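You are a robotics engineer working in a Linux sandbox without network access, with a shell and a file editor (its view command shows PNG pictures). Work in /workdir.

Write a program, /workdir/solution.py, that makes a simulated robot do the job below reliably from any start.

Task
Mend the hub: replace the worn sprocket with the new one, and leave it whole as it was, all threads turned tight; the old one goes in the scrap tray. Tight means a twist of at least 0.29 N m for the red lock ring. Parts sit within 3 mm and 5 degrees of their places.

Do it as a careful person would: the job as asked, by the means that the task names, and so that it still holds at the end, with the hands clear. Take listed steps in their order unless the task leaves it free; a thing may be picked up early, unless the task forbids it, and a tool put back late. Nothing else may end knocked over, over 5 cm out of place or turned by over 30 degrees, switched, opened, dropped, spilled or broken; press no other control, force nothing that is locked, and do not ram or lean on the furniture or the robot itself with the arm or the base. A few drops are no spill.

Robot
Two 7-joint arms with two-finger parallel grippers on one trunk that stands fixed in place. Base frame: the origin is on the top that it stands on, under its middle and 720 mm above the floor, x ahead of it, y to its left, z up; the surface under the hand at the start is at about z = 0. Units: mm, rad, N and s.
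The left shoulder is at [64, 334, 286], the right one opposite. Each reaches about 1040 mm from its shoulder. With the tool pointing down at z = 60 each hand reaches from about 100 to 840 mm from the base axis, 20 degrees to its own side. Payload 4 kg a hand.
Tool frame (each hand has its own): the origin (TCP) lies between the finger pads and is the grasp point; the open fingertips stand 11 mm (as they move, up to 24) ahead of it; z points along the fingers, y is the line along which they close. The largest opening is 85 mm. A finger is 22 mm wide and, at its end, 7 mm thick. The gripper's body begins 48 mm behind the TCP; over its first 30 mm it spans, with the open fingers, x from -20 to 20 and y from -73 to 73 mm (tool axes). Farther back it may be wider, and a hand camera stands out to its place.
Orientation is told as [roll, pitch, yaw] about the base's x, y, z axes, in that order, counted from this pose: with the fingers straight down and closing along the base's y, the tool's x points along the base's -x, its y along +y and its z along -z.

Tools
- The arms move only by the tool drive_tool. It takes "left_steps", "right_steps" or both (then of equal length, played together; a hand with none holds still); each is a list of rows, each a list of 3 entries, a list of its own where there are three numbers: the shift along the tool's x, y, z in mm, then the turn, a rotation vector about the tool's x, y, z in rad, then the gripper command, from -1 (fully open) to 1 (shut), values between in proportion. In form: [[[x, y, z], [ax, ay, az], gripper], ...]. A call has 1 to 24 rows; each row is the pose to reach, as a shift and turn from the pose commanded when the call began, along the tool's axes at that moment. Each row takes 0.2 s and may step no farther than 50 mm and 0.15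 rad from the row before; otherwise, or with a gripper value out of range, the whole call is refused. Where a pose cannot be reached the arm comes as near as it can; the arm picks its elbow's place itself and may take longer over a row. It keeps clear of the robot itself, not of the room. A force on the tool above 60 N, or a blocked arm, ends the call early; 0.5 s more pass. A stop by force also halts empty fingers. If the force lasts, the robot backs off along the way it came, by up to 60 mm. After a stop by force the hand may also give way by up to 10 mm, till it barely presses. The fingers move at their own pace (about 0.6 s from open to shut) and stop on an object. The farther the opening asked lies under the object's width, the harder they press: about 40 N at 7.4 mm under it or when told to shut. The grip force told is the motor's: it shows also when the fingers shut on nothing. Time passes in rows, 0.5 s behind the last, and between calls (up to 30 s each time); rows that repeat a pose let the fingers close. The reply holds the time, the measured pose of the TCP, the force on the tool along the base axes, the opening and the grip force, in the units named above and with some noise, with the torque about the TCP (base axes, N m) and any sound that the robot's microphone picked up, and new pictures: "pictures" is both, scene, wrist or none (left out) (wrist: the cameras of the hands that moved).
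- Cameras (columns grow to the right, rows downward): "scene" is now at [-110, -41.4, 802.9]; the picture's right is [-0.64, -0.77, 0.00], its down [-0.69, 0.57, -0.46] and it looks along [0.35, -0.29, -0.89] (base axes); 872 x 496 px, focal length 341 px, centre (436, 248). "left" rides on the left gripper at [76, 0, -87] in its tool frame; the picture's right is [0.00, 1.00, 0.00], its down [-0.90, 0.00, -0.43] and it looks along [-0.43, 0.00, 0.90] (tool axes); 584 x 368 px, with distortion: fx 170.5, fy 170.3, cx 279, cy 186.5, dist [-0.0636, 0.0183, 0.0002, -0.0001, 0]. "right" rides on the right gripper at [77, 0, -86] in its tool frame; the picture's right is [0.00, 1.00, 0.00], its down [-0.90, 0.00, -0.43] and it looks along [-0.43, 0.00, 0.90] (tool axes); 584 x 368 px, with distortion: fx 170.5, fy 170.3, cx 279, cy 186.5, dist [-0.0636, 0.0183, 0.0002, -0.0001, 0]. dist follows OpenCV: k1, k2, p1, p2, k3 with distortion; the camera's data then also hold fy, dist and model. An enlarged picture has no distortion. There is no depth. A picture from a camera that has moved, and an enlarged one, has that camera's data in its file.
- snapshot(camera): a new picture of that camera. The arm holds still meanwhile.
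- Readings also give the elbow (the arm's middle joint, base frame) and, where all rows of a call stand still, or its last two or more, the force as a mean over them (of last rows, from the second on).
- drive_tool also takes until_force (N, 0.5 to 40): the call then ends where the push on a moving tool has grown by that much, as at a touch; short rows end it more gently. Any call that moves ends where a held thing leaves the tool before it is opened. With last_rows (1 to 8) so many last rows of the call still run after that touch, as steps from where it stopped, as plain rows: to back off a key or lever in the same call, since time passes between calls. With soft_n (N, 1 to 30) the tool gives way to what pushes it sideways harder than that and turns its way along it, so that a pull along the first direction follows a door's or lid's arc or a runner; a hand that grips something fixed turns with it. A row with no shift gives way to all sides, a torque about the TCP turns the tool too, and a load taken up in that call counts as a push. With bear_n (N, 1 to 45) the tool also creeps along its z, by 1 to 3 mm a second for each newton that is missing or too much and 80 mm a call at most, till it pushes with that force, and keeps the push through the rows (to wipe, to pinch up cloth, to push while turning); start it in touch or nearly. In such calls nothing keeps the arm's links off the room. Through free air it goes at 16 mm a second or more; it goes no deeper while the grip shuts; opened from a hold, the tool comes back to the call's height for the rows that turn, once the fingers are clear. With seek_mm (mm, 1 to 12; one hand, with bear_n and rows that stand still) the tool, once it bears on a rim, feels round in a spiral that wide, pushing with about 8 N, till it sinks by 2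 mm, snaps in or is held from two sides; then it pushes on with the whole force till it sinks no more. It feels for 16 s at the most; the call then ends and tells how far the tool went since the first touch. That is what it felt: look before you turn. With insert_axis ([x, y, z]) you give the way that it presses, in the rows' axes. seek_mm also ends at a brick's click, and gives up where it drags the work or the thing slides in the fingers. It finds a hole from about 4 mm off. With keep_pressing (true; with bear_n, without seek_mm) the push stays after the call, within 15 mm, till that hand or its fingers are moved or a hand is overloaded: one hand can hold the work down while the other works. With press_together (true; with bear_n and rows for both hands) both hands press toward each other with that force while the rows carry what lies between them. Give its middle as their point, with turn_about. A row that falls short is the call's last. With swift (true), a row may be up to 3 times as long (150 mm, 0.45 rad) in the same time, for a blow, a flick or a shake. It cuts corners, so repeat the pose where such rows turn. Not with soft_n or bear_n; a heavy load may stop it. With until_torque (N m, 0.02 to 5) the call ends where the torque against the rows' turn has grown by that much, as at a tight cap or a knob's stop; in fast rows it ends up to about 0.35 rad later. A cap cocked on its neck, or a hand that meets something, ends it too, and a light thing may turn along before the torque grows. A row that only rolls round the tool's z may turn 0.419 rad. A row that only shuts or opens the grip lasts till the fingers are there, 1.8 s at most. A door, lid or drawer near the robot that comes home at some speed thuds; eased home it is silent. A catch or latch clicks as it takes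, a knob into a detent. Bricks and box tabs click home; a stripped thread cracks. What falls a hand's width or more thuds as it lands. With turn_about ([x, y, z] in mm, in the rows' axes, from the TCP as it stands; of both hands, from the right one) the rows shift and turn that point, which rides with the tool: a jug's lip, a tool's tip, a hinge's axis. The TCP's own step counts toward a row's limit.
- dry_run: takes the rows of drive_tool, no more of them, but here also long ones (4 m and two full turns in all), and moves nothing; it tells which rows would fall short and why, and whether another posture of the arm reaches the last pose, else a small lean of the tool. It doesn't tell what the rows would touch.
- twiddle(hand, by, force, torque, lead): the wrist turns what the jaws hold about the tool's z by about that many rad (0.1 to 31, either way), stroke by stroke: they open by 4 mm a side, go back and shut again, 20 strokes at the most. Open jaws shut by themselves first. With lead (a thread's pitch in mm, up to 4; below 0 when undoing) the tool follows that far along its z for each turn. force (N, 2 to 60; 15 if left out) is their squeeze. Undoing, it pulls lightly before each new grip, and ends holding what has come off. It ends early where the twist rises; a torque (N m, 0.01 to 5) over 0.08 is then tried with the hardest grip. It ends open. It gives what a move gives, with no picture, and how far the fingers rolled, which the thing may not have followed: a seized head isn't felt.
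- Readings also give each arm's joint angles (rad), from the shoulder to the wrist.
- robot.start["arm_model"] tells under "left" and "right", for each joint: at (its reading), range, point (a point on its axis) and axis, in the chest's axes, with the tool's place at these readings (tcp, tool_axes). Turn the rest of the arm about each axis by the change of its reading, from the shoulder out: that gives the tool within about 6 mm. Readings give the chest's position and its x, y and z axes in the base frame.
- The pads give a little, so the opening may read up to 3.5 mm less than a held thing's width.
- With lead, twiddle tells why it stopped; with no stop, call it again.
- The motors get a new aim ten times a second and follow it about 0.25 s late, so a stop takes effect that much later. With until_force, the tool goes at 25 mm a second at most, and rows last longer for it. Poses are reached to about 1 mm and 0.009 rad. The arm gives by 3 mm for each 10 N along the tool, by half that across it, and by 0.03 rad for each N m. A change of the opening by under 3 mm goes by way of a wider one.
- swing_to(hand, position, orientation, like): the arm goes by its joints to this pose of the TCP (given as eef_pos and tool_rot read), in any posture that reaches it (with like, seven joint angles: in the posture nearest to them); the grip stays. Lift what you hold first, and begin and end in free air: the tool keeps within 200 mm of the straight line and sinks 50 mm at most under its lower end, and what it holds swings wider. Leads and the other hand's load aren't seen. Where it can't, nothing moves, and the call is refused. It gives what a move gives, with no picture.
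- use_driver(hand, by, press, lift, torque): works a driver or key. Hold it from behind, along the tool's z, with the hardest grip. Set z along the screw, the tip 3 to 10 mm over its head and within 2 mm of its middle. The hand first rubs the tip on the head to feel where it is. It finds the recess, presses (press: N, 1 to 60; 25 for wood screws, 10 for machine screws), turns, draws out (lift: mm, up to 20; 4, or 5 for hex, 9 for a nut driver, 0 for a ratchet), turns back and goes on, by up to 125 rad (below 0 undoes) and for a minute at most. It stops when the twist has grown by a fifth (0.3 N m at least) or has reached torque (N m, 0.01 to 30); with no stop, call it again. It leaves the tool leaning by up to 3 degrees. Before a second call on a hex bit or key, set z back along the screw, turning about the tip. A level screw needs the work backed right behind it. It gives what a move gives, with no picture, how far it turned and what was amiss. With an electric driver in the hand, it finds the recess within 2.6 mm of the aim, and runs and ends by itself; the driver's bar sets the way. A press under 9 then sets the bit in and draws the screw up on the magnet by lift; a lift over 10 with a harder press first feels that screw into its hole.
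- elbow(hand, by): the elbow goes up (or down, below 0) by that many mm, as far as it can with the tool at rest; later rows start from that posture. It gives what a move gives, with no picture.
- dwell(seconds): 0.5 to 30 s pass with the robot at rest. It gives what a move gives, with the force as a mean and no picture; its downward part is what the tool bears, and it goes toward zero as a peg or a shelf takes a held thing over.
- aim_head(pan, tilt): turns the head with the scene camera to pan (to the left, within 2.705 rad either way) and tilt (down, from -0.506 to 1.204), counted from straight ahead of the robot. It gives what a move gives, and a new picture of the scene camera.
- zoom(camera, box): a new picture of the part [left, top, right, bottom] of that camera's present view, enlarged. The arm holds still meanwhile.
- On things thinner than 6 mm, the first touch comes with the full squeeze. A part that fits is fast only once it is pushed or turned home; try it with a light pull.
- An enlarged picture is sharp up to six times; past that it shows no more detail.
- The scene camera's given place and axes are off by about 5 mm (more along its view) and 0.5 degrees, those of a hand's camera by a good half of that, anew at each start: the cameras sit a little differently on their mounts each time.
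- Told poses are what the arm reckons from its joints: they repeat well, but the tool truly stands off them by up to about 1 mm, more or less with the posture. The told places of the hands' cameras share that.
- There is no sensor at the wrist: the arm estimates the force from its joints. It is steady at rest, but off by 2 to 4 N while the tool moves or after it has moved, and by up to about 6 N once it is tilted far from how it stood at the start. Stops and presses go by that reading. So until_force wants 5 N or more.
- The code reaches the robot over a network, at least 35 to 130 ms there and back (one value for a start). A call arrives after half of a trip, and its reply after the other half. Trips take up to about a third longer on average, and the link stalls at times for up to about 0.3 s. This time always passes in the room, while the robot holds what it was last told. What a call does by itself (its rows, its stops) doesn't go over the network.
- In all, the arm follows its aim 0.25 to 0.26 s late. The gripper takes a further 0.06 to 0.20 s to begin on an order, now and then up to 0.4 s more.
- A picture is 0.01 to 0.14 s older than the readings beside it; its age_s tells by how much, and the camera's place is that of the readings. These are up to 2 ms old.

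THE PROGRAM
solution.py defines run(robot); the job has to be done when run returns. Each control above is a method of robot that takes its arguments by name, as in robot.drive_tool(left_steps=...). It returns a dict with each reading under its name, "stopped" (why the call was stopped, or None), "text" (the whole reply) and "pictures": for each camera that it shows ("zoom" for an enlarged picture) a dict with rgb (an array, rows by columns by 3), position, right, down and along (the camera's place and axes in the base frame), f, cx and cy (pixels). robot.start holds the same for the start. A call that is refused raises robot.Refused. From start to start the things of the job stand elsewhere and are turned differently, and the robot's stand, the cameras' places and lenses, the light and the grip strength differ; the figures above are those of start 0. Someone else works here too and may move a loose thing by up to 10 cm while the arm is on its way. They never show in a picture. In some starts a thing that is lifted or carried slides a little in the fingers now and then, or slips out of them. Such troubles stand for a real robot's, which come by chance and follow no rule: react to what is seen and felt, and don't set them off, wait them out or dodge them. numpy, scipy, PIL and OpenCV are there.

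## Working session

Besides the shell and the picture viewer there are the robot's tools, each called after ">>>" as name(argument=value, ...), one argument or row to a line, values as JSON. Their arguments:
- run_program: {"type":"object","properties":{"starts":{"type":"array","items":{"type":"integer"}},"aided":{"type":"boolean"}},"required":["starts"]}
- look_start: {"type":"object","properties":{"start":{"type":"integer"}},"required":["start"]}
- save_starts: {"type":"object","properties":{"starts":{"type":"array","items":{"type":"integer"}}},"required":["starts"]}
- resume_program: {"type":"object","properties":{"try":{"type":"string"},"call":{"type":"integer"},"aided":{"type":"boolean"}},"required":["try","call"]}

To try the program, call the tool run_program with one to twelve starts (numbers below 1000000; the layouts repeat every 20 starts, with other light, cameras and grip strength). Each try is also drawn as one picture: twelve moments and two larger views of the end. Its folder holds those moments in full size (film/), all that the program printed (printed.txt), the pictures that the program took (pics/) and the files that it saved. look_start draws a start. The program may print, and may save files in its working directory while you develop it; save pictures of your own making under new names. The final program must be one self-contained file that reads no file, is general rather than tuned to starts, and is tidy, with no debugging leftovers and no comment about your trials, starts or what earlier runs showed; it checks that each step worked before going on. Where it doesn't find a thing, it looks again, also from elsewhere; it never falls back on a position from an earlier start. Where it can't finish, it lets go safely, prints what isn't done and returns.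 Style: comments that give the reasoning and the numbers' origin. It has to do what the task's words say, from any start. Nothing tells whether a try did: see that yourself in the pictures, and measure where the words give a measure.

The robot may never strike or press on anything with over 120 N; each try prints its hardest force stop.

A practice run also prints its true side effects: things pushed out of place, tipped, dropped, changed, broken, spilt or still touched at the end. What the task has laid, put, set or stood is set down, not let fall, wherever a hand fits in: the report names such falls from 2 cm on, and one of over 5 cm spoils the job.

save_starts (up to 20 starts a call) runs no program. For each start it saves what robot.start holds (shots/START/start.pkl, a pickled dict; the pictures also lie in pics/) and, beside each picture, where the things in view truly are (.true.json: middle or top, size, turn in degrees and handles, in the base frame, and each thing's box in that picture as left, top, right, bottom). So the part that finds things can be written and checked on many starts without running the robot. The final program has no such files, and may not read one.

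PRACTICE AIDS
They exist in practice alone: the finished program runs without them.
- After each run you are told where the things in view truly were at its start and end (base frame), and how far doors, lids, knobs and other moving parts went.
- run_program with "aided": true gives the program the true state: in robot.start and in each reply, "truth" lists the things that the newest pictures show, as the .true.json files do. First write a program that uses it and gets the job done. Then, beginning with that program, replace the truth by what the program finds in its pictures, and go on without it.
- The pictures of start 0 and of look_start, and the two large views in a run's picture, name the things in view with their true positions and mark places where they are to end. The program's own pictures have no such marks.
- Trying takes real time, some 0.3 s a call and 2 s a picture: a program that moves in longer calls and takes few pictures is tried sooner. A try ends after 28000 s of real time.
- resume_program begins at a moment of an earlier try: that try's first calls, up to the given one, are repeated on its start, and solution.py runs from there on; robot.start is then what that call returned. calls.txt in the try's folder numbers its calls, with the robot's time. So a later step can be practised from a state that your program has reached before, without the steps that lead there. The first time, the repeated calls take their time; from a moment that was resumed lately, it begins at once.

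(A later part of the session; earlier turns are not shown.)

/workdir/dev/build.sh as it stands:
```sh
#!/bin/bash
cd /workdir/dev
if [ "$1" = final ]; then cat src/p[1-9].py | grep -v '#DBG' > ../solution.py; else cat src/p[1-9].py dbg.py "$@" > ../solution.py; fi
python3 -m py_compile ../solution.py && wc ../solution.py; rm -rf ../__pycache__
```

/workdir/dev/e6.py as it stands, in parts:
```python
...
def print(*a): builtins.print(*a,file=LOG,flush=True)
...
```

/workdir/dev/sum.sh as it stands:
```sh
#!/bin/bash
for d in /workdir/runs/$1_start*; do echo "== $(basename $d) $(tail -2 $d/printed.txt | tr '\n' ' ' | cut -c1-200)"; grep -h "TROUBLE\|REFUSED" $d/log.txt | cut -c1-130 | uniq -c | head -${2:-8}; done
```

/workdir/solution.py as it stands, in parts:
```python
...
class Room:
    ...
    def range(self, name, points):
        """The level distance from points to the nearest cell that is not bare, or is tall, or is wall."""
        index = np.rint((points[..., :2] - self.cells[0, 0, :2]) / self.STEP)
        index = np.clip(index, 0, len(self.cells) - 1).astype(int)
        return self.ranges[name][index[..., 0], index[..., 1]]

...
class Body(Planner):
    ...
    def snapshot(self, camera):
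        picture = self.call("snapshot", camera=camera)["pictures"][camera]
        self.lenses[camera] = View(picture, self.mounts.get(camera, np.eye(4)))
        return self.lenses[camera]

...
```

>>> run_program(
  starts=[100,102,103,105,106,107,108,112,113,116,117,118],
  aided=true,
)

```text
start 100: the program ran to its end; ended at 388 s after 238 calls; force stops 0; side effects: none; picture: runs/019_start100/film.png
truly, at the start (base frame, mm): new sprocket middle [184.0, 47.0, 21.0], turned -129.0 degrees; black chain guard middle [260.0, -100.0, 67.0], turned -90.0 degrees; red lock ring middle [260.0, -100.0, 79.0], turned -90.0 degrees; worn sprocket middle [260.0, -100.0, 60.0], turned -90.0 degrees; scrap tray top [290.0, -330.0, 4.0], turned -90.0 degrees; leaflet middle [669.0, -184.0, 133.0], turned -101.0 degrees; scrap tray middle [290.0, -330.0, 13.0], turned -90.0 degrees
truly, at the end (base frame, mm): new sprocket middle [260.0, -100.0, 60.0], turned -90.0 degrees; black chain guard middle [260.0, -100.0, 67.0], turned -90.0 degrees; red lock ring middle [260.0, -100.0, 79.0], turned -37.0 degrees; worn sprocket middle [293.0, -326.0, 6.0], turned -20.0 degrees; scrap tray top [290.0, -330.0, 4.0], turned -90.0 degrees
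trouble at 196 s: stopped in row 8 (left hand): the held thing left the tool; the commanded pose is now the measured one
The hub is mended.
time 388

start 102: the program ran to its end; ended at 423 s after 251 calls; force stops 0; side effects: none; picture: runs/019_start102/film.png
truly, at the start (base frame, mm): new sprocket middle [190.0, 85.0, 21.0], turned -77.0 degrees; black chain guard middle [210.0, -150.0, 67.0], turned -90.0 degrees; red lock ring middle [210.0, -150.0, 79.0], turned -90.0 degrees; worn sprocket middle [210.0, -150.0, 60.0], turned -90.0 degrees; scrap tray top [240.0, -380.0, 4.0], turned -90.0 degrees; leaflet middle [598.0, -260.0, 133.0], turned -74.0 degrees; sprocket rest middle [190.0, 85.0, 10.0], turned -77.0 degrees; scrap tray middle [240.0, -380.0, 13.0], turned -90.0 degrees
truly, at the end (base frame, mm): new sprocket middle [210.0, -150.0, 60.0], turned -30.0 degrees; black chain guard middle [210.0, -150.0, 67.0], turned -90.0 degrees; red lock ring middle [210.0, -150.0, 79.0], turned -33.0 degrees; worn sprocket middle [242.0, -378.0, 6.0], turned -20.0 degrees; scrap tray top [240.0, -380.0, 4.0], turned -90.0 degrees
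trouble at 234 s: the chain guard has been moved
The hub is mended.
time 423

start 103: the program ran to its end; ended at 377 s after 236 calls; force stops 0; side effects: none; picture: runs/019_start103/film.png
truly, at the start (base frame, mm): new sprocket middle [341.0, 149.0, 21.0], turned -63.0 degrees; black chain guard middle [210.0, 50.0, 67.0], turned -90.0 degrees; red lock ring middle [210.0, 50.0, 79.0], turned -90.0 degrees; worn sprocket middle [210.0, 50.0, 60.0], turned -90.0 degrees; scrap tray top [240.0, -180.0, 4.0], turned -90.0 degrees; leaflet middle [616.0, -10.0, 133.0], turned -77.0 degrees; scrap tray middle [240.0, -180.0, 13.0], turned -90.0 degrees; sprocket rest middle [341.0, 149.0, 10.0], turned -63.0 degrees
truly, at the end (base frame, mm): new sprocket middle [210.0, 50.0, 60.0], turned -90.0 degrees; black chain guard middle [210.0, 50.0, 67.0], turned -90.0 degrees; red lock ring middle [210.0, 50.0, 79.0], turned -35.0 degrees; worn sprocket middle [243.0, -177.0, 6.0], turned -80.0 degrees; scrap tray top [240.0, -180.0, 4.0], turned -90.0 degrees
The hub is mended.
time 377

start 105: the program ran to its end; ended at 462 s after 244 calls; force stops 0; side effects: none; picture: runs/019_start105/film.png
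truly, at the start (base frame, mm): new sprocket middle [374.0, 547.0, 21.0], turned -156.0 degrees; black chain guard middle [290.0, 347.0, 67.0], turned -135.0 degrees; red lock ring middle [290.0, 347.0, 79.0], turned -135.0 degrees; worn sprocket middle [290.0, 347.0, 60.0], turned -135.0 degrees; scrap tray top [148.0, 163.0, 4.0], turned -135.0 degrees; sprocket rest middle [374.0, 547.0, 10.0], turned -156.0 degrees; leaflet middle [539.0, 255.0, 133.0], turned -134.0 degrees; scrap tray middle [148.0, 163.0, 13.0], turned -135.0 degrees
truly, at the end (base frame, mm): new sprocket middle [290.0, 347.0, 60.0], turned 165.0 degrees; black chain guard middle [290.0, 347.0, 67.0], turned -135.0 degrees; red lock ring middle [290.0, 347.0, 79.0], turned -98.0 degrees; worn sprocket middle [148.0, 159.0, 6.0], turned -100.0 degrees; scrap tray top [148.0, 163.0, 4.0], turned -135.0 degrees
The hub is mended.
time 462

start 106: the program ran to its end; ended at 371 s after 233 calls; force stops 0; side effects: none; picture: runs/019_start106/film.png
truly, at the start (base frame, mm): new sprocket middle [842.0, 30.0, 21.0], turned 164.0 degrees; black chain guard middle [600.0, 140.0, 67.0], turned 180.0 degrees; red lock ring middle [600.0, 140.0, 79.0], turned 180.0 degrees; worn sprocket middle [600.0, 140.0, 60.0], turned 180.0 degrees; scrap tray top [370.0, 110.0, 4.0], turned 180.0 degrees; scrap tray middle [370.0, 110.0, 13.0], turned 180.0 degrees; leaflet middle [680.0, -265.0, 133.0], turned -169.0 degrees
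truly, at the end (base frame, mm): new sprocket middle [600.0, 140.0, 60.0], turned 180.0 degrees; black chain guard middle [600.0, 140.0, 67.0], turned -180.0 degrees; red lock ring middle [600.0, 140.0, 79.0], turned -127.0 degrees; worn sprocket middle [368.0, 107.0, 6.0], turned 160.0 degrees; scrap tray top [370.0, 110.0, 4.0], turned 180.0 degrees
The hub is mended.
time 371

start 107: the program ran to its end; ended at 444 s after 269 calls; force stops 0; side effects: none; picture: runs/019_start107/film.png
truly, at the start (base frame, mm): new sprocket middle [729.0, 106.0, 21.0], turned 160.0 degrees; black chain guard middle [500.0, 90.0, 67.0], turned 180.0 degrees; red lock ring middle [500.0, 90.0, 79.0], turned 180.0 degrees; worn sprocket middle [500.0, 90.0, 60.0], turned 180.0 degrees; scrap tray top [270.0, 60.0, 4.0], turned 180.0 degrees; leaflet middle [548.0, -189.0, 133.0], turned -169.0 degrees; scrap tray middle [270.0, 60.0, 13.0], turned 180.0 degrees; sprocket rest middle [729.0, 106.0, 10.0], turned 160.0 degrees
truly, at the end (base frame, mm): new sprocket middle [500.0, 90.0, 60.0], turned 120.0 degrees; black chain guard middle [500.0, 90.0, 67.0], turned -180.0 degrees; red lock ring middle [500.0, 90.0, 79.0], turned -130.0 degrees; worn sprocket middle [273.0, 62.0, 6.0], turned 120.0 degrees; scrap tray top [270.0, 60.0, 4.0], turned 180.0 degrees
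trouble at 150 s: stopped in row 8 (left hand): the held thing left the tool; the commanded pose is now the measured one
trouble at 232 s: stopped in row 14 (left hand): the held thing left the tool; the commanded pose is now the measured one
The hub is mended.
time 444

start 108: the program ran to its end; ended at 380 s after 231 calls; force stops 0; side effects: none; picture: runs/019_start108/film.png
truly, at the start (base frame, mm): new sprocket middle [182.0, 92.0, 21.0], turned -115.0 degrees; black chain guard middle [260.0, -100.0, 67.0], turned -90.0 degrees; red lock ring middle [260.0, -100.0, 79.0], turned -90.0 degrees; worn sprocket middle [260.0, -100.0, 60.0], turned -90.0 degrees; scrap tray top [290.0, -330.0, 4.0], turned -90.0 degrees; leaflet middle [648.0, -177.0, 133.0], turned -96.0 degrees; scrap tray middle [290.0, -330.0, 13.0], turned -90.0 degrees
truly, at the end (base frame, mm): new sprocket middle [260.0, -100.0, 60.0], turned -90.0 degrees; black chain guard middle [260.0, -100.0, 67.0], turned -90.0 degrees; red lock ring middle [260.0, -100.0, 79.0], turned -4.0 degrees; worn sprocket middle [291.0, -327.0, 6.0], turned -20.0 degrees; scrap tray top [290.0, -330.0, 4.0], turned -90.0 degrees
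The hub is mended.
time 380

start 112: the program ran to its end; ended at 388 s after 230 calls; force stops 0; side effects: none; picture: runs/019_start112/film.png
truly, at the start (base frame, mm): new sprocket middle [162.0, 81.0, 21.0], turned -104.0 degrees; black chain guard middle [210.0, -150.0, 67.0], turned -90.0 degrees; red lock ring middle [210.0, -150.0, 79.0], turned -90.0 degrees; worn sprocket middle [210.0, -150.0, 60.0], turned -90.0 degrees; scrap tray top [240.0, -380.0, 4.0], turned -90.0 degrees; leaflet middle [532.0, -246.0, 133.0], turned -97.0 degrees; scrap tray middle [240.0, -380.0, 13.0], turned -90.0 degrees
truly, at the end (base frame, mm): new sprocket middle [210.0, -150.0, 60.0], turned -90.0 degrees; black chain guard middle [210.0, -150.0, 67.0], turned -90.0 degrees; red lock ring middle [210.0, -150.0, 79.0], turned -36.0 degrees; worn sprocket middle [243.0, -378.0, 6.0], turned -80.0 degrees; scrap tray top [240.0, -380.0, 4.0], turned -90.0 degrees
The hub is mended.
time 388

start 113: the program ran to its end; ended at 383 s after 225 calls; force stops 0; side effects: none; picture: runs/019_start113/film.png
truly, at the start (base frame, mm): new sprocket middle [778.0, 76.0, 21.0], turned -152.0 degrees; black chain guard middle [550.0, 140.0, 67.0], turned -180.0 degrees; red lock ring middle [550.0, 140.0, 79.0], turned -180.0 degrees; worn sprocket middle [550.0, 140.0, 60.0], turned -180.0 degrees; scrap tray top [320.0, 110.0, 4.0], turned -180.0 degrees; scrap tray middle [320.0, 110.0, 13.0], turned -180.0 degrees; leaflet middle [650.0, -185.0, 133.0], turned 176.0 degrees
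truly, at the end (base frame, mm): new sprocket middle [550.0, 140.0, 60.0], turned -180.0 degrees; black chain guard middle [550.0, 140.0, 67.0], turned -180.0 degrees; red lock ring middle [550.0, 140.0, 79.0], turned -126.0 degrees; worn sprocket middle [322.0, 113.0, 6.0], turned 120.0 degrees; scrap tray top [320.0, 110.0, 4.0], turned 180.0 degrees
The hub is mended.
time 382

start 116: the program ran to its end; ended at 415 s after 236 calls; force stops 0; side effects: none; picture: runs/019_start116/film.png
truly, at the start (base frame, mm): new sprocket middle [802.0, -28.0, 21.0], turned 164.0 degrees; black chain guard middle [600.0, 90.0, 67.0], turned 180.0 degrees; red lock ring middle [600.0, 90.0, 79.0], turned 180.0 degrees; worn sprocket middle [600.0, 90.0, 60.0], turned 180.0 degrees; scrap tray top [370.0, 60.0, 4.0], turned 180.0 degrees; scrap tray middle [370.0, 60.0, 13.0], turned 180.0 degrees
truly, at the end (base frame, mm): new sprocket middle [600.0, 90.0, 60.0], turned -180.0 degrees; black chain guard middle [600.0, 90.0, 67.0], turned 180.0 degrees; red lock ring middle [600.0, 90.0, 79.0], turned -126.0 degrees; worn sprocket middle [373.0, 62.0, 6.0], turned 140.0 degrees; scrap tray top [370.0, 60.0, 4.0], turned 180.0 degrees
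The hub is mended.
time 415

start 117: the program ran to its end; ended at 403 s after 242 calls; force stops 0; side effects: none; picture: runs/019_start117/film.png
truly, at the start (base frame, mm): new sprocket middle [744.0, 194.0, 21.0], turned -148.0 degrees; black chain guard middle [600.0, 140.0, 67.0], turned 180.0 degrees; red lock ring middle [600.0, 140.0, 79.0], turned 180.0 degrees; worn sprocket middle [600.0, 140.0, 60.0], turned 180.0 degrees; scrap tray top [370.0, 110.0, 4.0], turned 180.0 degrees; scrap tray middle [370.0, 110.0, 13.0], turned 180.0 degrees; leaflet middle [711.0, -111.0, 133.0], turned -176.0 degrees
truly, at the end (base frame, mm): new sprocket middle [600.0, 140.0, 60.0], turned -120.0 degrees; black chain guard middle [600.0, 140.0, 67.0], turned 180.0 degrees; red lock ring middle [600.0, 140.0, 79.0], turned -124.0 degrees; worn sprocket middle [372.0, 111.0, 6.0], turned 140.0 degrees; scrap tray top [370.0, 110.0, 4.0], turned 180.0 degrees
trouble at 255 s: the lock ring has been moved
The hub is mended.
time 403

start 118: the program ran to its end; ended at 404 s after 237 calls; force stops 0; side effects: none; picture: runs/019_start118/film.png
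truly, at the start (base frame, mm): new sprocket middle [147.0, 125.0, 21.0], turned -103.0 degrees; black chain guard middle [210.0, -50.0, 67.0], turned -90.0 degrees; red lock ring middle [210.0, -50.0, 79.0], turned -90.0 degrees; worn sprocket middle [210.0, -50.0, 60.0], turned -90.0 degrees; scrap tray top [240.0, -280.0, 4.0], turned -90.0 degrees; leaflet middle [546.0, -120.0, 133.0], turned -104.0 degrees; scrap tray middle [240.0, -280.0, 13.0], turned -90.0 degrees
truly, at the end (base frame, mm): new sprocket middle [210.0, -50.0, 60.0], turned -30.0 degrees; black chain guard middle [210.0, -50.0, 67.0], turned -90.0 degrees; red lock ring middle [210.0, -50.0, 79.0], turned -112.0 degrees; worn sprocket middle [239.0, -278.0, 6.0], turned -20.0 degrees; scrap tray top [240.0, -280.0, 4.0], turned -90.0 degrees
trouble at 230 s: the chain guard has been moved
The hub is mended.
time 403
```

```bash
cd /workdir/runs; ../dev/sum.sh 019; grep -h "twists" 019_*/log.txt | cut -c1-200; echo; grep -h "^down" 019_*/log.txt | awk '{print $NF}' | tr '\n' ' '; echo; grep -h "sound\|hear\|thud\|crack" 019_*/log.txt | cut -c1-40,150-400 | head
```

```text
== 019_start100 The hub is mended. time 388 
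      1 TROUBLE stopped in row 8 (left hand): the held thing left the tool; the commanded pose is now the measured one
== 019_start102 The hub is mended. time 423 
      1 TROUBLE the chain guard has been moved
== 019_start103 The hub is mended. time 377 
== 019_start105 The hub is mended. time 462 
== 019_start106 The hub is mended. time 371 
== 019_start107 The hub is mended. time 444 
      1 TROUBLE stopped in row 8 (left hand): the held thing left the tool; the commanded pose is now the measured one
      1 TROUBLE stopped in row 14 (left hand): the held thing left the tool; the commanded pose is now the measured one
== 019_start108 The hub is mended. time 380 
== 019_start112 The hub is mended. time 388 
== 019_start113 The hub is mended. time 382 
== 019_start116 The hub is mended. time 415 
== 019_start117 The hub is mended. time 403 
      1 TROUBLE the lock ring has been moved
== 019_start118 The hub is mended. time 403 
      1 TROUBLE the chain guard has been moved
twists -0.019999999999999997 [0.   0.   0.58 0.54 0.53]
twists -0.003333333333333334 [ 0.    0.    0.26  0.22  0.14  0.04  0.02 -0.11 -0.09  0.04  0.47  0.58  0.58]
twists -0.016666666666666666 [0.   0.   0.33 0.31 0.43 0.35 0.37 0.22 0.13 0.02 0.11 0.16 0.43 0.59 0.78]
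twists 0.12333333333333334 [0.   0.   0.37 0.49 0.64 0.74]
twists -0.049999999999999996 [ 0.    0.    0.47  0.42  0.32  0.41  0.33  0.18  0.27 -0.1  -0.08 -0.09  0.22  0.54  0.7   0.44]
twists -0.04666666666666667 [0.   0.   0.53 0.58 0.6 ]
twists -0.07333333333333333 [ 0.    0.    0.5   0.5   0.4   0.27  0.21  0.21 -0.08 -0.06  0.07  0.59  0.69  0.72]
twists 0.003333333333333332 [0.   0.   0.61 0.55 0.58]
twists -0.18999999999999997 [0.   0.   0.65 0.61 0.52]
twists 0.07333333333333333 [0.   0.   0.27 0.22 0.24 0.34 0.25 0.28 0.22 0.2  0.07 0.05 0.21 0.49 0.68 0.72]
twists -0.03 [0.   0.   0.62 0.59 0.56]
twists -0.12 [0.   0.   0.36 0.68 0.77]

-0.9 0.3 2.4 0.3 0.2 -1.0 0.0 0.8 5.2 2.7 8.8 0.1 -0.3 -0.4 0.3 4.9 0.5 1.2 -0.6 -0.1 0.6 5.2 0.4 1.0 -0.4 0.1 0.5 5.2 0.4 0.7 -0.7 -0.6 0.5 4.2 11.4 0.5 0.1 -0.8 -0.2 0.5 3.3 0.4 0.3 -0.6 -0.8 0.6 2.6 0.3 8.3 1.0 -0.5 -0.3 0.6 2.4 0.6 0.9 -0.7 -0.7 0.5 2.1 0.5 0.3 -0.5 -0.6 0.3 1.9 0.6 0.6 3.1 -1.0 -0.6 0.3 4.4 0.8 0.3 -0.6 
```

```bash
cd /workdir/runs; grep -h -B4 -A14 "TROUBLE" 019_start107/log.txt | grep -v "zoom left" | cut -c1-170; echo ======; grep -h -B4 -A14 "TROUBLE" 019_start100/log.txt | grep -v "zoom left"| cut -c1-170
```

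```text
   #74 146.8 drive 2 l [514.4, 113.4, 85.8] [0.004, 0.525, 1.04] F [-1.0, 1.3, 3.8] Tz 0.13 w 72.0 26.8   
width chain guard 72.0
way bench [422.9 293.8   9. ] yaw 0.0 tilt [0. 0.] 0.8101923462655459
   #76 150.0 drive 8 l [514.3, 113.2, 122.4] [0.003, 0.524, 1.038] F [0.0, 2.0, 0.5] Tz 0.24 w 0.0 19.9  stopped in row 8 (left hand): the held thing left the tool; the c
TROUBLE stopped in row 8 (left hand): the held thing left the tool; the commanded pose is now the measured one
   #77 151.6 drive 2 l [514.4, 113.2, 122.4] [0.004, 0.524, 1.037] F [0.1, 1.7, 0.9] Tz 0.22 w 79.3 0.0   
   #78 153.7 drive 4 l [514.4, 113.1, 160.2] [0.002, 0.524, 1.037] F [0.1, 3.2, 0.2] Tz 0.11 w 79.3 0.1   
   #79 154.5 drive 1 l [514.4, 113.1, 159.8] [0.004, 0.523, 1.038] F [0.2, 3.0, 0.2] Tz 0.12 w 79.3 0.0   
  fit chain guard [495.3  96.7 108.2] yaw 54.1 tilt [ 2.6 -5.2] share 0.18 rival 0.23
   #81 snapshot left
  fit chain guard [501.8  90.4  79.4] yaw -2.2 tilt [-0.2 -0.1] share 0.82 rival 0.47
measure left chain guard [501.8  90.4  79.4] yaw -2.2 tilt [-0.2 -0.1] ERR [-0.2 -1.6 -0.1] yaw -0.2 true tilt 0
take chain guard left [488.4 115.8  93.3] yaw -62.4 tilt [ 13.5 -25.3] 0.0 1
travel [488.38 115.81 160.  ] 2 [ 0.22  0.41  0.    2.06 -0.92  0.5   1.65]
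   #83 165.2 swing 0 l [488.5, 116.0, 160.5] [-0.009, 0.524, 2.049] F [1.1, 1.9, -1.3] Tz -0.07 w 79.3 0.1 [ 0.23  0.4   0.02  2.06 -0.92  0.51  1.67]  
   #84 166.0 drive 1 l [487.7, 116.1, 159.0] [0.0, 0.519, 2.061] F [1.9, 2.6, -0.6] Tz -0.1 w 79.3 0.0   
   #85 167.2 drive 2 l [488.2, 116.0, 159.2] [0.0, 0.519, 2.061] F [1.2, 2.5, -1.1] Tz -0.16 w 83.2 0.1   
--
  fit new sprocket [727.8 104.2  45. ] yaw 39.5 tilt [-2.  -0.3] share 0.76 rival 0.00
load new sprocket [727.8 104.2  45. ] yaw 39.5 tilt [-2.  -0.3] slid [-0.44  0.06  0.47 -1.11 -1.58 -0.25] ERR [-0.1 -1.8  2. ] yaw -0.5 true tilt 1
   #138 232.3 drive 22 l [612.5, 122.0, 118.2] [0.035, 0.511, 1.394] F [0.9, 1.4, 0.2] Tz -0.02 w 0.0 22.0 [ 0.04  0.89 -0.13  1.24 -0.46  1.13  1.86] stopped in row 14 (
TROUBLE stopped in row 14 (left hand): the held thing left the tool; the commanded pose is now the measured one
   #139 233.9 drive 2 l [612.9, 121.8, 118.1] [0.033, 0.511, 1.395] F [-0.7, 1.4, 1.8] Tz 0.07 w 79.3 0.1   
   #140 236.2 drive 5 l [612.8, 121.7, 160.0] [0.033, 0.511, 1.395] F [0.6, 2.1, 0.1] Tz 0.01 w 79.3 0.0   
   #141 237.0 drive 1 l [612.8, 121.6, 160.0] [0.033, 0.511, 1.395] F [0.9, 2.0, 0.3] Tz 0.03 w 79.3 0.1   
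  fit new sprocket [606.6  97.4 105.5] yaw 14.5 tilt [ 5.8 10.8] share 0.00 rival 0.00
   #143 snapshot left
  fit new sprocket [643.2 108.5  18.1] yaw 25.7 tilt [-8.8  2.5] share 0.96 rival 0.00
measure left new sprocket [643.2 108.5  18.1] yaw 25.7 tilt [-8.8  2.5] ERR [ 0.5 -0.6  2.2] yaw 0.7 true tilt 10
take new sprocket left [643.2 136.4  32. ] yaw -100.1 tilt [  5.2 -30.7] 0.0 1
travel [643.23 136.4  160.  ] 2 [ 0.05  0.76  0.    1.38 -0.69  0.99  2.03]
   #145 245.0 swing 0 l [642.6, 136.7, 160.1] [-0.185, 0.546, 1.393] F [-0.5, 2.8, 0.5] Tz 0.2 w 79.3 0.0 [ 0.06  0.76  0.02  1.38 -0.7   1.    2.05]  
   #146 245.8 drive 1 l [643.7, 136.6, 160.1] [-0.185, 0.544, 1.393] F [-0.1, 2.8, 0.7] Tz 0.17 w 79.3 0.0   
   #147 246.8 drive 2 l [643.6, 136.6, 160.0] [-0.185, 0.544, 1.393] F [-0.1, 2.5, 0.7] Tz 0.17 w 79.3 0.2   
======
   #116 193.7 drive 2 l [210.7, 41.4, 39.5] [-0.004, 0.523, -0.16] F [-1.8, -0.5, 4.7] Tz 0.09 w 67.9 33.3   
width new sprocket 67.9
way hub [ 260.1 -100.1   62. ] yaw 30.1 tilt [0. 0.] 0.09886047674931615
   #118 196.2 drive 8 l [210.4, 40.6, 73.6] [-0.005, 0.522, -0.169] F [-0.6, 0.1, -0.9] Tz -0.15 w 0.0 26.9  stopped in row 8 (left hand): the held thing left the tool; t
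TROUBLE stopped in row 8 (left hand): the held thing left the tool; the commanded pose is now the measured one
   #119 197.8 drive 2 l [210.4, 40.7, 73.5] [-0.005, 0.523, -0.169] F [-0.6, 0.0, -1.1] Tz -0.18 w 79.7 0.1   
   #120 201.8 drive 9 l [210.0, 41.2, 160.3] [-0.005, 0.522, -0.169] F [-1.6, 0.5, -1.0] Tz 0.09 w 79.7 0.1 [ 0.42  0.61 -0.57  1.81 -0.06  1.18  2.38]  
   #121 202.5 drive 1 l [209.9, 41.3, 160.0] [-0.005, 0.523, -0.169] F [-1.5, 0.2, -0.8] Tz 0.06 w 79.7 0.0   
  fit new sprocket [185.1  45.3  25.2] yaw 50.7 tilt [0.4 0.2] share 1.00 rival 0.00
measure left new sprocket [185.1  45.3  23. ] yaw 50.7 tilt [0. 0.] ERR [0.1 0.3 0. ] yaw -0.3 true tilt 0
take new sprocket left [194.7  19.7  37.9] yaw 110.7 tilt [-10.1  26.8] -1.0 1
travel [194.72  19.69 160.  ] 2 [ 0.61  0.85 -1.    1.62  0.49  1.56  2.6 ]
   #123 205.1 swing 0 l [194.9, 19.5, 159.8] [0.0, 0.525, -1.21] F [-0.7, 0.1, 0.3] Tz 0.0 w 79.7 0.0 [ 0.62  0.88 -1.    1.59  0.5   1.57  2.6 ]  
   #124 205.9 drive 1 l [195.1, 19.8, 159.9] [0.0, 0.525, -1.208] F [-1.1, 0.3, 0.2] Tz -0.02 w 79.7 0.0   
   #125 206.8 drive 2 l [195.1, 19.8, 159.9] [0.0, 0.525, -1.208] F [-1.0, 0.1, 0.4] Tz -0.02 w 79.7 0.0   
  fit new sprocket [185.1  45.5  25.6] yaw 50.7 tilt [ 0.3 -0.1] share 1.00 rival 0.00
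measure left new sprocket [185.1  45.6  23. ] yaw 50.7 tilt [0. 0.] ERR [0.1 0.6 0. ] yaw -0.3 true tilt 0
```

```bash
cd /workdir/dev; cp -r src src_v2; ./build.sh final; grep -n "log(\|show(\|truth\|DBG\|trace(" ../solution.py; python3 -m pyflakes ../solution.py 2>&1 | head; awk 'length>120{print FILENAME": "FNR": "length}' ../solution.py
```

```text
 1256  8681 66140 ../solution.py
224:        flat = cv2.GaussianBlur(np.log(view.sample(view.rgb, spots) + 25), (0, 0), 0.7)
454:        logs = np.log(cv2.GaussianBlur(view.rgb, (0, 0), 1.2) + 8)
python3.13: No module named pyflakes
../solution.py: 230: 124
../solution.py: 331: 123
../solution.py: 1027: 122
```

>>> run_program(
  starts=[200,201,204,205,209,210,211,214,215,219,223,225],
)

```text
start 200: the program ran to its end; ended at 395 s after 233 calls; force stops 0; side effects: none; picture: runs/020_start200/film.png
truly, at the start (base frame, mm): new sprocket middle [184.0, 47.0, 21.0], turned -129.0 degrees; black chain guard middle [260.0, -100.0, 67.0], turned -90.0 degrees; red lock ring middle [260.0, -100.0, 79.0], turned -90.0 degrees; worn sprocket middle [260.0, -100.0, 60.0], turned -90.0 degrees; scrap tray top [290.0, -330.0, 4.0], turned -90.0 degrees; leaflet middle [669.0, -184.0, 133.0], turned -101.0 degrees; scrap tray middle [290.0, -330.0, 13.0], turned -90.0 degrees
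truly, at the end (base frame, mm): new sprocket middle [260.0, -100.0, 60.0], turned -150.0 degrees; black chain guard middle [260.0, -100.0, 67.0], turned -90.0 degrees; red lock ring middle [260.0, -100.0, 79.0], turned 3.0 degrees; worn sprocket middle [294.0, -328.0, 6.0], turned -20.0 degrees; scrap tray top [290.0, -330.0, 4.0], turned -90.0 degrees
The hub is mended.

start 201: the program ran to its end; ended at 413 s after 224 calls; force stops 0; side effects: none; picture: runs/020_start201/film.png
truly, at the start (base frame, mm): new sprocket middle [789.0, 250.0, 21.0], turned -158.0 degrees; black chain guard middle [600.0, 140.0, 67.0], turned 180.0 degrees; red lock ring middle [600.0, 140.0, 79.0], turned 180.0 degrees; worn sprocket middle [600.0, 140.0, 60.0], turned 180.0 degrees; scrap tray top [370.0, 110.0, 4.0], turned 180.0 degrees; leaflet middle [564.0, -268.0, 133.0], turned -169.0 degrees; scrap tray middle [370.0, 110.0, 13.0], turned 180.0 degrees
truly, at the end (base frame, mm): new sprocket middle [600.0, 139.0, 60.0], turned -180.0 degrees; black chain guard middle [600.0, 140.0, 67.0], turned 180.0 degrees; red lock ring middle [600.0, 140.0, 79.0], turned -123.0 degrees; worn sprocket middle [369.0, 107.0, 6.0], turned 161.0 degrees; scrap tray top [370.0, 110.0, 4.0], turned 180.0 degrees
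The hub is mended.

start 204: the program ran to its end; ended at 466 s after 237 calls; force stops 0; side effects: none; picture: runs/020_start204/film.png
truly, at the start (base frame, mm): new sprocket middle [347.0, 142.0, 21.0], turned -93.0 degrees; black chain guard middle [260.0, 0.0, 67.0], turned -90.0 degrees; red lock ring middle [260.0, 0.0, 79.0], turned -90.0 degrees; worn sprocket middle [260.0, 0.0, 60.0], turned -90.0 degrees; scrap tray top [290.0, -230.0, 4.0], turned -90.0 degrees; leaflet middle [552.0, 122.0, 133.0], turned -93.0 degrees; scrap tray middle [290.0, -230.0, 13.0], turned -90.0 degrees; sprocket rest middle [347.0, 142.0, 10.0], turned -93.0 degrees
truly, at the end (base frame, mm): new sprocket middle [260.0, 0.0, 60.0], turned -90.0 degrees; black chain guard middle [260.0, 0.0, 67.0], turned -90.0 degrees; red lock ring middle [260.0, 0.0, 79.0], turned -124.0 degrees; worn sprocket middle [289.0, -226.0, 6.0], turned -139.0 degrees; scrap tray top [290.0, -230.0, 4.0], turned -90.0 degrees
The hub is mended.

start 205: the program ran to its end; ended at 521 s after 261 calls; force stops 0; side effects: none; picture: runs/020_start205/film.png
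truly, at the start (base frame, mm): new sprocket middle [374.0, 547.0, 21.0], turned -156.0 degrees; black chain guard middle [290.0, 347.0, 67.0], turned -135.0 degrees; red lock ring middle [290.0, 347.0, 79.0], turned -135.0 degrees; worn sprocket middle [290.0, 347.0, 60.0], turned -135.0 degrees; scrap tray top [148.0, 163.0, 4.0], turned -135.0 degrees; sprocket rest middle [374.0, 547.0, 10.0], turned -156.0 degrees; leaflet middle [539.0, 255.0, 133.0], turned -134.0 degrees; scrap tray middle [148.0, 163.0, 13.0], turned -135.0 degrees
truly, at the end (base frame, mm): new sprocket middle [290.0, 347.0, 60.0], turned 165.0 degrees; black chain guard middle [290.0, 347.0, 67.0], turned -135.0 degrees; red lock ring middle [290.0, 347.0, 79.0], turned -104.0 degrees; worn sprocket middle [150.0, 160.0, 6.0], turned -100.0 degrees; scrap tray top [148.0, 163.0, 4.0], turned -135.0 degrees
The hub is mended.

start 209: the program ran to its end; ended at 479 s after 296 calls; force stops 0; side effects: none; picture: runs/020_start209/film.png
truly, at the start (base frame, mm): new sprocket middle [692.0, 169.0, 21.0], turned -144.0 degrees; black chain guard middle [550.0, 90.0, 67.0], turned 180.0 degrees; red lock ring middle [550.0, 90.0, 79.0], turned 180.0 degrees; worn sprocket middle [550.0, 90.0, 60.0], turned 180.0 degrees; scrap tray top [320.0, 60.0, 4.0], turned 180.0 degrees; leaflet middle [558.0, -237.0, 133.0], turned -167.0 degrees; scrap tray middle [320.0, 60.0, 13.0], turned 180.0 degrees
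truly, at the end (base frame, mm): new sprocket middle [550.0, 90.0, 60.0], turned -120.0 degrees; black chain guard middle [550.0, 90.0, 67.0], turned 180.0 degrees; red lock ring middle [550.0, 90.0, 79.0], turned -125.0 degrees; worn sprocket middle [318.0, 61.0, 6.0], turned 180.0 degrees; scrap tray top [320.0, 60.0, 4.0], turned 180.0 degrees
The hub is mended.

start 210: the program ran to its end; ended at 453 s after 267 calls; force stops 0; side effects: none; picture: runs/020_start210/film.png
truly, at the start (base frame, mm): new sprocket middle [801.0, 177.0, 21.0], turned 148.0 degrees; black chain guard middle [550.0, 140.0, 67.0], turned 180.0 degrees; red lock ring middle [550.0, 140.0, 79.0], turned 180.0 degrees; worn sprocket middle [550.0, 140.0, 60.0], turned 180.0 degrees; scrap tray top [320.0, 110.0, 4.0], turned 180.0 degrees; leaflet middle [677.0, -246.0, 133.0], turned 161.0 degrees; scrap tray middle [320.0, 110.0, 13.0], turned 180.0 degrees
truly, at the end (base frame, mm): new sprocket middle [550.0, 140.0, 60.0], turned 179.0 degrees; black chain guard middle [550.0, 140.0, 67.0], turned -180.0 degrees; red lock ring middle [550.0, 140.0, 79.0], turned -142.0 degrees; worn sprocket middle [323.0, 110.0, 6.0], turned 120.0 degrees; scrap tray top [320.0, 110.0, 4.0], turned 180.0 degrees
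The hub is mended.

start 211: the program ran to its end; ended at 453 s after 239 calls; force stops 0; side effects: none; picture: runs/020_start211/film.png
truly, at the start (base frame, mm): new sprocket middle [773.0, 43.0, 21.0], turned -151.0 degrees; black chain guard middle [600.0, 90.0, 67.0], turned 180.0 degrees; red lock ring middle [600.0, 90.0, 79.0], turned 180.0 degrees; worn sprocket middle [600.0, 90.0, 60.0], turned 180.0 degrees; scrap tray top [370.0, 60.0, 4.0], turned 180.0 degrees; leaflet middle [556.0, -303.0, 133.0], turned -172.0 degrees; scrap tray middle [370.0, 60.0, 13.0], turned 180.0 degrees
truly, at the end (base frame, mm): new sprocket middle [600.0, 90.0, 60.0], turned -120.0 degrees; black chain guard middle [600.0, 90.0, 67.0], turned 180.0 degrees; red lock ring middle [600.0, 90.0, 79.0], turned -125.0 degrees; worn sprocket middle [369.0, 57.0, 6.0], turned 140.0 degrees; scrap tray top [370.0, 60.0, 4.0], turned 180.0 degrees
The hub is mended.

start 214: the program ran to its end; ended at 386 s after 228 calls; force stops 0; side effects: none; picture: runs/020_start214/film.png
truly, at the start (base frame, mm): new sprocket middle [325.0, 97.0, 21.0], turned -64.0 degrees; black chain guard middle [260.0, -100.0, 67.0], turned -90.0 degrees; red lock ring middle [260.0, -100.0, 79.0], turned -90.0 degrees; worn sprocket middle [260.0, -100.0, 60.0], turned -90.0 degrees; scrap tray top [290.0, -330.0, 4.0], turned -90.0 degrees; scrap tray middle [290.0, -330.0, 13.0], turned -90.0 degrees; leaflet middle [595.0, -155.0, 133.0], turned -102.0 degrees; sprocket rest middle [325.0, 97.0, 10.0], turned -64.0 degrees
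truly, at the end (base frame, mm): new sprocket middle [260.0, -100.0, 60.0], turned -90.0 degrees; black chain guard middle [260.0, -100.0, 67.0], turned -90.0 degrees; red lock ring middle [260.0, -100.0, 79.0], turned -30.0 degrees; worn sprocket middle [289.0, -328.0, 6.0], turned -79.0 degrees; scrap tray top [290.0, -330.0, 4.0], turned -90.0 degrees
The hub is mended.

start 215: the program ran to its end; ended at 394 s after 234 calls; force stops 0; side effects: none; picture: runs/020_start215/film.png
truly, at the start (base frame, mm): new sprocket middle [332.0, 159.0, 21.0], turned -77.0 degrees; black chain guard middle [260.0, -100.0, 67.0], turned -90.0 degrees; red lock ring middle [260.0, -100.0, 79.0], turned -90.0 degrees; worn sprocket middle [260.0, -100.0, 60.0], turned -90.0 degrees; scrap tray top [290.0, -330.0, 4.0], turned -90.0 degrees; scrap tray middle [290.0, -330.0, 13.0], turned -90.0 degrees; leaflet middle [599.0, -163.0, 133.0], turned -85.0 degrees; sprocket rest middle [332.0, 159.0, 10.0], turned -77.0 degrees
truly, at the end (base frame, mm): new sprocket middle [260.0, -100.0, 60.0], turned -90.0 degrees; black chain guard middle [260.0, -100.0, 67.0], turned -90.0 degrees; red lock ring middle [260.0, -100.0, 79.0], turned -125.0 degrees; worn sprocket middle [289.0, -327.0, 6.0], turned -100.0 degrees; scrap tray top [290.0, -330.0, 4.0], turned -90.0 degrees
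The hub is mended.

start 219: the program ran to its end; ended at 460 s after 271 calls; force stops 0; side effects: none; picture: runs/020_start219/film.png
truly, at the start (base frame, mm): new sprocket middle [340.0, 144.0, 21.0], turned -56.0 degrees; black chain guard middle [260.0, -100.0, 67.0], turned -90.0 degrees; red lock ring middle [260.0, -100.0, 79.0], turned -90.0 degrees; worn sprocket middle [260.0, -100.0, 60.0], turned -90.0 degrees; scrap tray top [290.0, -330.0, 4.0], turned -90.0 degrees; leaflet middle [601.0, -212.0, 133.0], turned -94.0 degrees; scrap tray middle [290.0, -330.0, 13.0], turned -90.0 degrees; sprocket rest middle [340.0, 144.0, 10.0], turned -56.0 degrees
truly, at the end (base frame, mm): new sprocket middle [260.0, -100.0, 60.0], turned -30.0 degrees; black chain guard middle [260.0, -100.0, 67.0], turned -90.0 degrees; red lock ring middle [260.0, -100.0, 79.0], turned -35.0 degrees; worn sprocket middle [291.0, -327.0, 6.0], turned -100.0 degrees; scrap tray top [290.0, -330.0, 4.0], turned -90.0 degrees
The hub is mended.

start 223: the program ran to its end; ended at 451 s after 255 calls; force stops 0; side effects: none; picture: runs/020_start223/film.png
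truly, at the start (base frame, mm): new sprocket middle [341.0, 149.0, 21.0], turned -63.0 degrees; black chain guard middle [210.0, 50.0, 67.0], turned -90.0 degrees; red lock ring middle [210.0, 50.0, 79.0], turned -90.0 degrees; worn sprocket middle [210.0, 50.0, 60.0], turned -90.0 degrees; scrap tray top [240.0, -180.0, 4.0], turned -90.0 degrees; leaflet middle [616.0, -10.0, 133.0], turned -77.0 degrees; sprocket rest middle [341.0, 149.0, 10.0], turned -63.0 degrees; scrap tray middle [240.0, -180.0, 13.0], turned -90.0 degrees
truly, at the end (base frame, mm): new sprocket middle [210.0, 50.0, 60.0], turned -90.0 degrees; black chain guard middle [210.0, 50.0, 67.0], turned -90.0 degrees; red lock ring middle [210.0, 50.0, 79.0], turned -34.0 degrees; worn sprocket middle [243.0, -181.0, 6.0], turned -80.0 degrees; scrap tray top [240.0, -180.0, 4.0], turned -90.0 degrees
The hub is mended.

start 225: the program ran to its end; ended at 491 s after 263 calls; force stops 0; side effects: none; picture: runs/020_start225/film.png
truly, at the start (base frame, mm): new sprocket middle [374.0, 547.0, 21.0], turned -156.0 degrees; black chain guard middle [290.0, 347.0, 67.0], turned -135.0 degrees; red lock ring middle [290.0, 347.0, 79.0], turned -135.0 degrees; worn sprocket middle [290.0, 347.0, 60.0], turned -135.0 degrees; scrap tray top [148.0, 163.0, 4.0], turned -135.0 degrees; sprocket rest middle [374.0, 547.0, 10.0], turned -156.0 degrees; leaflet middle [539.0, 255.0, 133.0], turned -134.0 degrees; scrap tray middle [148.0, 163.0, 13.0], turned -135.0 degrees
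truly, at the end (base frame, mm): new sprocket middle [290.0, 346.0, 60.0], turned 165.0 degrees; black chain guard middle [289.0, 347.0, 67.0], turned -135.0 degrees; red lock ring middle [290.0, 347.0, 79.0], turned -106.0 degrees; worn sprocket middle [149.0, 161.0, 6.0], turned -100.0 degrees; scrap tray top [148.0, 163.0, 4.0], turned -135.0 degrees
The hub is mended.
```

```bash
cd /workdir; cp solution.py dev/final_v2.py; for s in 200 210 225; do echo == $s; tail -10 runs/020_start$s/calls.txt | tr '\n' ';'; echo; done; cat dev/x1.py | head -60
```

```text
== 200
224 375.5 s drive_tool;225 376.3 s drive_tool;226 377.1 s drive_tool;227 377.9 s drive_tool;228 379.1 s drive_tool;229 380.1 s drive_tool;230 380.2 s zoom;231 382.2 s drive_tool;232 393.9 s swing_to;233 394.7 s drive_tool;
== 210
258 439.7 s drive_tool;259 440.5 s drive_tool;260 441.3 s drive_tool;261 442.1 s drive_tool;262 443.9 s drive_tool;263 444.9 s drive_tool;264 445.0 s zoom;265 445.9 s drive_tool;266 452.2 s swing_to;267 453.0 s drive_tool;
== 225
254 479.1 s drive_tool;255 479.9 s drive_tool;256 480.7 s drive_tool;257 481.6 s drive_tool;258 483.0 s drive_tool;259 484.0 s drive_tool;260 484.2 s zoom;261 485.1 s drive_tool;262 490.1 s swing_to;263 490.9 s drive_tool;
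def run(robot):
    job=Job(robot); job.retract(); job.survey()
    def T():
        job.call('snapshot',camera=job.hand); return [t['yaw'] for t in job.state['truth'] if 'ring' in t['name']][0]
    def R(tag, pic=True):
        s=job.state; h=job.hand
        log('X', tag, 'Tz %.2f'%s[h+'_wrist_torque'][2], 'w', s[h+'_gripper_width'], 'f', s[h+'_gripper_force'], 'roll %.3f'%yaw_of(job.tool()), 'true', (T()-y0+180)%360-180 if pic else '')
    for n in job.strokes(1, 1):
        job.roll(1.5); y0=T()
        job.squeeze(RING,0); R('shut')
        for k in range(10): job.roll(-0.025); R('back', k%3==0)
        job.roll(-1.0); R('loose')
        job.set_fingers(free_width(RING)); job.roll(-0.2)
        job.squeeze(RING,51); job.roll(2.5,0.3,PITCH); R('light')
        job.set_fingers(free_width(RING))
        for k in range(6): job.play(np.zeros((1,6))); R('open', k==0)
        job.squeeze(RING,0); R('shut')
        for k in range(36): job.roll(0.025); R('fwd')
        job.set_fingers(free_width(RING)); R('open')
        job.squeeze(RING,0); R('shut')
        for k in range(16): job.roll(-0.025); R('back')
        job.set_fingers(free_width(RING)); R('open')
```

View /workdir/runs/020_start209/film.png

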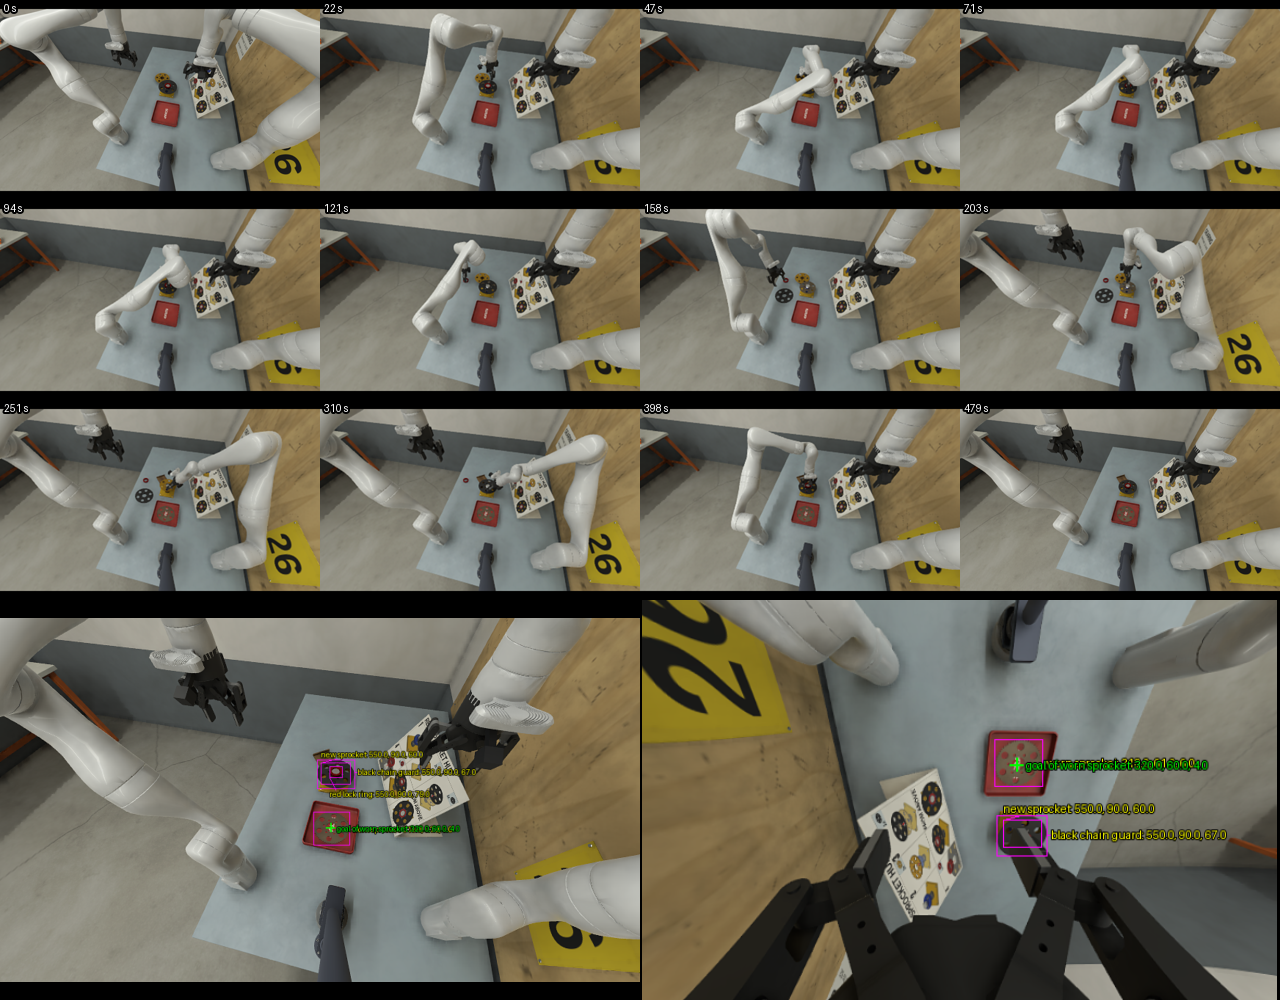

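```bash
cd /workdir; cat > dev/x2.py <<'E'
import numpy as np
def run(robot):
    s = robot.start
    hand = min(('left', 'right'), key=lambda h: s[h + '_eef_pos'][2])
    def go(angle, grip, **k):
        return robot.drive_tool(**{hand + '_steps': [[[0, 0, 0], [0, 0, angle], grip]]}, **k)
    def yaw():
        r = robot.snapshot(camera=hand)
        return [t['yaw'] for t in r.get('truth', []) if 'ring' in t['name']]
    g = 1 - 2 * 66 / 85
    off = np.mean([go(-0.01, g)[hand + '_wrist_torque'][2] for _ in range(8)])
    print(hand, s[hand + '_eef_pos'], 'offset %.2f' % off, yaw())
    go(0, 1); go(0, 1); print('shut', yaw())
    out = []
    for k in range(30):
        r = go(-0.015, 1); out.append(round(r[hand + '_wrist_torque'][2] - off, 2))
        if k % 6 == 5: print(out, yaw()); out = []
E
cp dev/x2.py solution.py
```

```text
(no output)
```

>>> resume_program(
  try="020_start200",
  call=228,
  aided=true,
)

```text
start 200: the program ran to its end; ended at 413 s after 47 calls; force stops 0; side effects: sp ring is still touched; picture: runs/021_start200/film.png
truly, at the start (base frame, mm): new sprocket middle [184.0, 47.0, 21.0], turned -129.0 degrees; black chain guard middle [260.0, -100.0, 67.0], turned -90.0 degrees; red lock ring middle [260.0, -100.0, 79.0], turned -90.0 degrees; worn sprocket middle [260.0, -100.0, 60.0], turned -90.0 degrees; scrap tray top [290.0, -330.0, 4.0], turned -90.0 degrees; leaflet middle [669.0, -184.0, 133.0], turned -101.0 degrees; scrap tray middle [290.0, -330.0, 13.0], turned -90.0 degrees
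truly, at the end (base frame, mm): new sprocket middle [260.0, -100.0, 60.0], turned -150.0 degrees; black chain guard middle [260.0, -100.0, 67.0], turned -90.0 degrees; red lock ring middle [260.0, -100.0, 79.0], turned 32.0 degrees; worn sprocket middle [294.0, -328.0, 6.0], turned -20.0 degrees; scrap tray top [290.0, -330.0, 4.0], turned -90.0 degrees; sprocket rest middle [184.0, 46.0, 10.0], turned -129.0 degrees; scrap tray middle [290.0, -330.0, 13.0], turned -90.0 degrees; leaflet middle [669.0, -184.0, 133.0], turned -101.0 degrees
left [260.9, -100.5, 95.9] offset -0.09 [3.0]
shut [3.0]
[np.float64(-0.39), np.float64(-0.31), np.float64(-0.3), np.float64(-0.25), np.float64(-0.43), np.float64(-0.26)] [9.0]
[np.float64(-0.24), np.float64(-0.2), np.float64(-0.14), np.float64(-0.03), np.float64(0.04), np.float64(0.08)] [15.0]
[np.float64(0.06), np.float64(0.14), np.float64(0.03), np.float64(-0.22), np.float64(0.2), np.float64(0.14)] [21.0]
[np.float64(-0.04), np.float64(-0.08), np.float64(0.03), np.float64(0.08), np.float64(-0.04), np.float64(-0.05)] [27.0]
[np.float64(0.09), np.float64(0.05), np.float64(0.06), np.float64(0.03), np.float64(-0.01), np.float64(-0.1)] [32.0]
```

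>>> resume_program(
  try="020_start225",
  call=258,
  aided=true,
)

```text
start 225: the program ran to its end; ended at 516 s after 47 calls; force stops 0; side effects: sp ring is still touched; picture: runs/022_start225/film.png
truly, at the start (base frame, mm): new sprocket middle [374.0, 547.0, 21.0], turned -156.0 degrees; black chain guard middle [290.0, 347.0, 67.0], turned -135.0 degrees; red lock ring middle [290.0, 347.0, 79.0], turned -135.0 degrees; worn sprocket middle [290.0, 347.0, 60.0], turned -135.0 degrees; scrap tray top [148.0, 163.0, 4.0], turned -135.0 degrees; sprocket rest middle [374.0, 547.0, 10.0], turned -156.0 degrees; leaflet middle [539.0, 255.0, 133.0], turned -134.0 degrees; scrap tray middle [148.0, 163.0, 13.0], turned -135.0 degrees
truly, at the end (base frame, mm): new sprocket middle [290.0, 347.0, 60.0], turned 165.0 degrees; black chain guard middle [290.0, 347.0, 67.0], turned -135.0 degrees; red lock ring middle [290.0, 347.0, 79.0], turned -108.0 degrees; worn sprocket middle [149.0, 161.0, 6.0], turned -100.0 degrees; scrap tray top [148.0, 163.0, 4.0], turned -135.0 degrees; sprocket rest middle [374.0, 547.0, 10.0], turned -156.0 degrees; scrap tray middle [148.0, 163.0, 13.0], turned -135.0 degrees; leaflet middle [539.0, 255.0, 133.0], turned -134.0 degrees
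left [290.0, 348.0, 95.9] offset -0.00 [-109.0]
shut [-109.0]
[np.float64(-0.5), np.float64(-0.73), np.float64(-0.9), np.float64(-0.92), np.float64(-0.89), np.float64(-0.86)] [-109.0]
[np.float64(-0.84), np.float64(-0.76), np.float64(-0.82), np.float64(-0.77), np.float64(-0.73), np.float64(-0.67)] [-109.0]
[np.float64(-0.72), np.float64(-0.65), np.float64(-0.55), np.float64(-0.51), np.float64(-0.43), np.float64(-0.39)] [-108.0]
[np.float64(-0.43), np.float64(-0.37), np.float64(-0.31), np.float64(-0.3), np.float64(-0.28), np.float64(-0.24)] [-108.0]
[np.float64(-0.14), np.float64(-0.11), np.float64(-0.06), np.float64(-0.27), np.float64(-0.25), np.float64(-0.73)] [-108.0]
```

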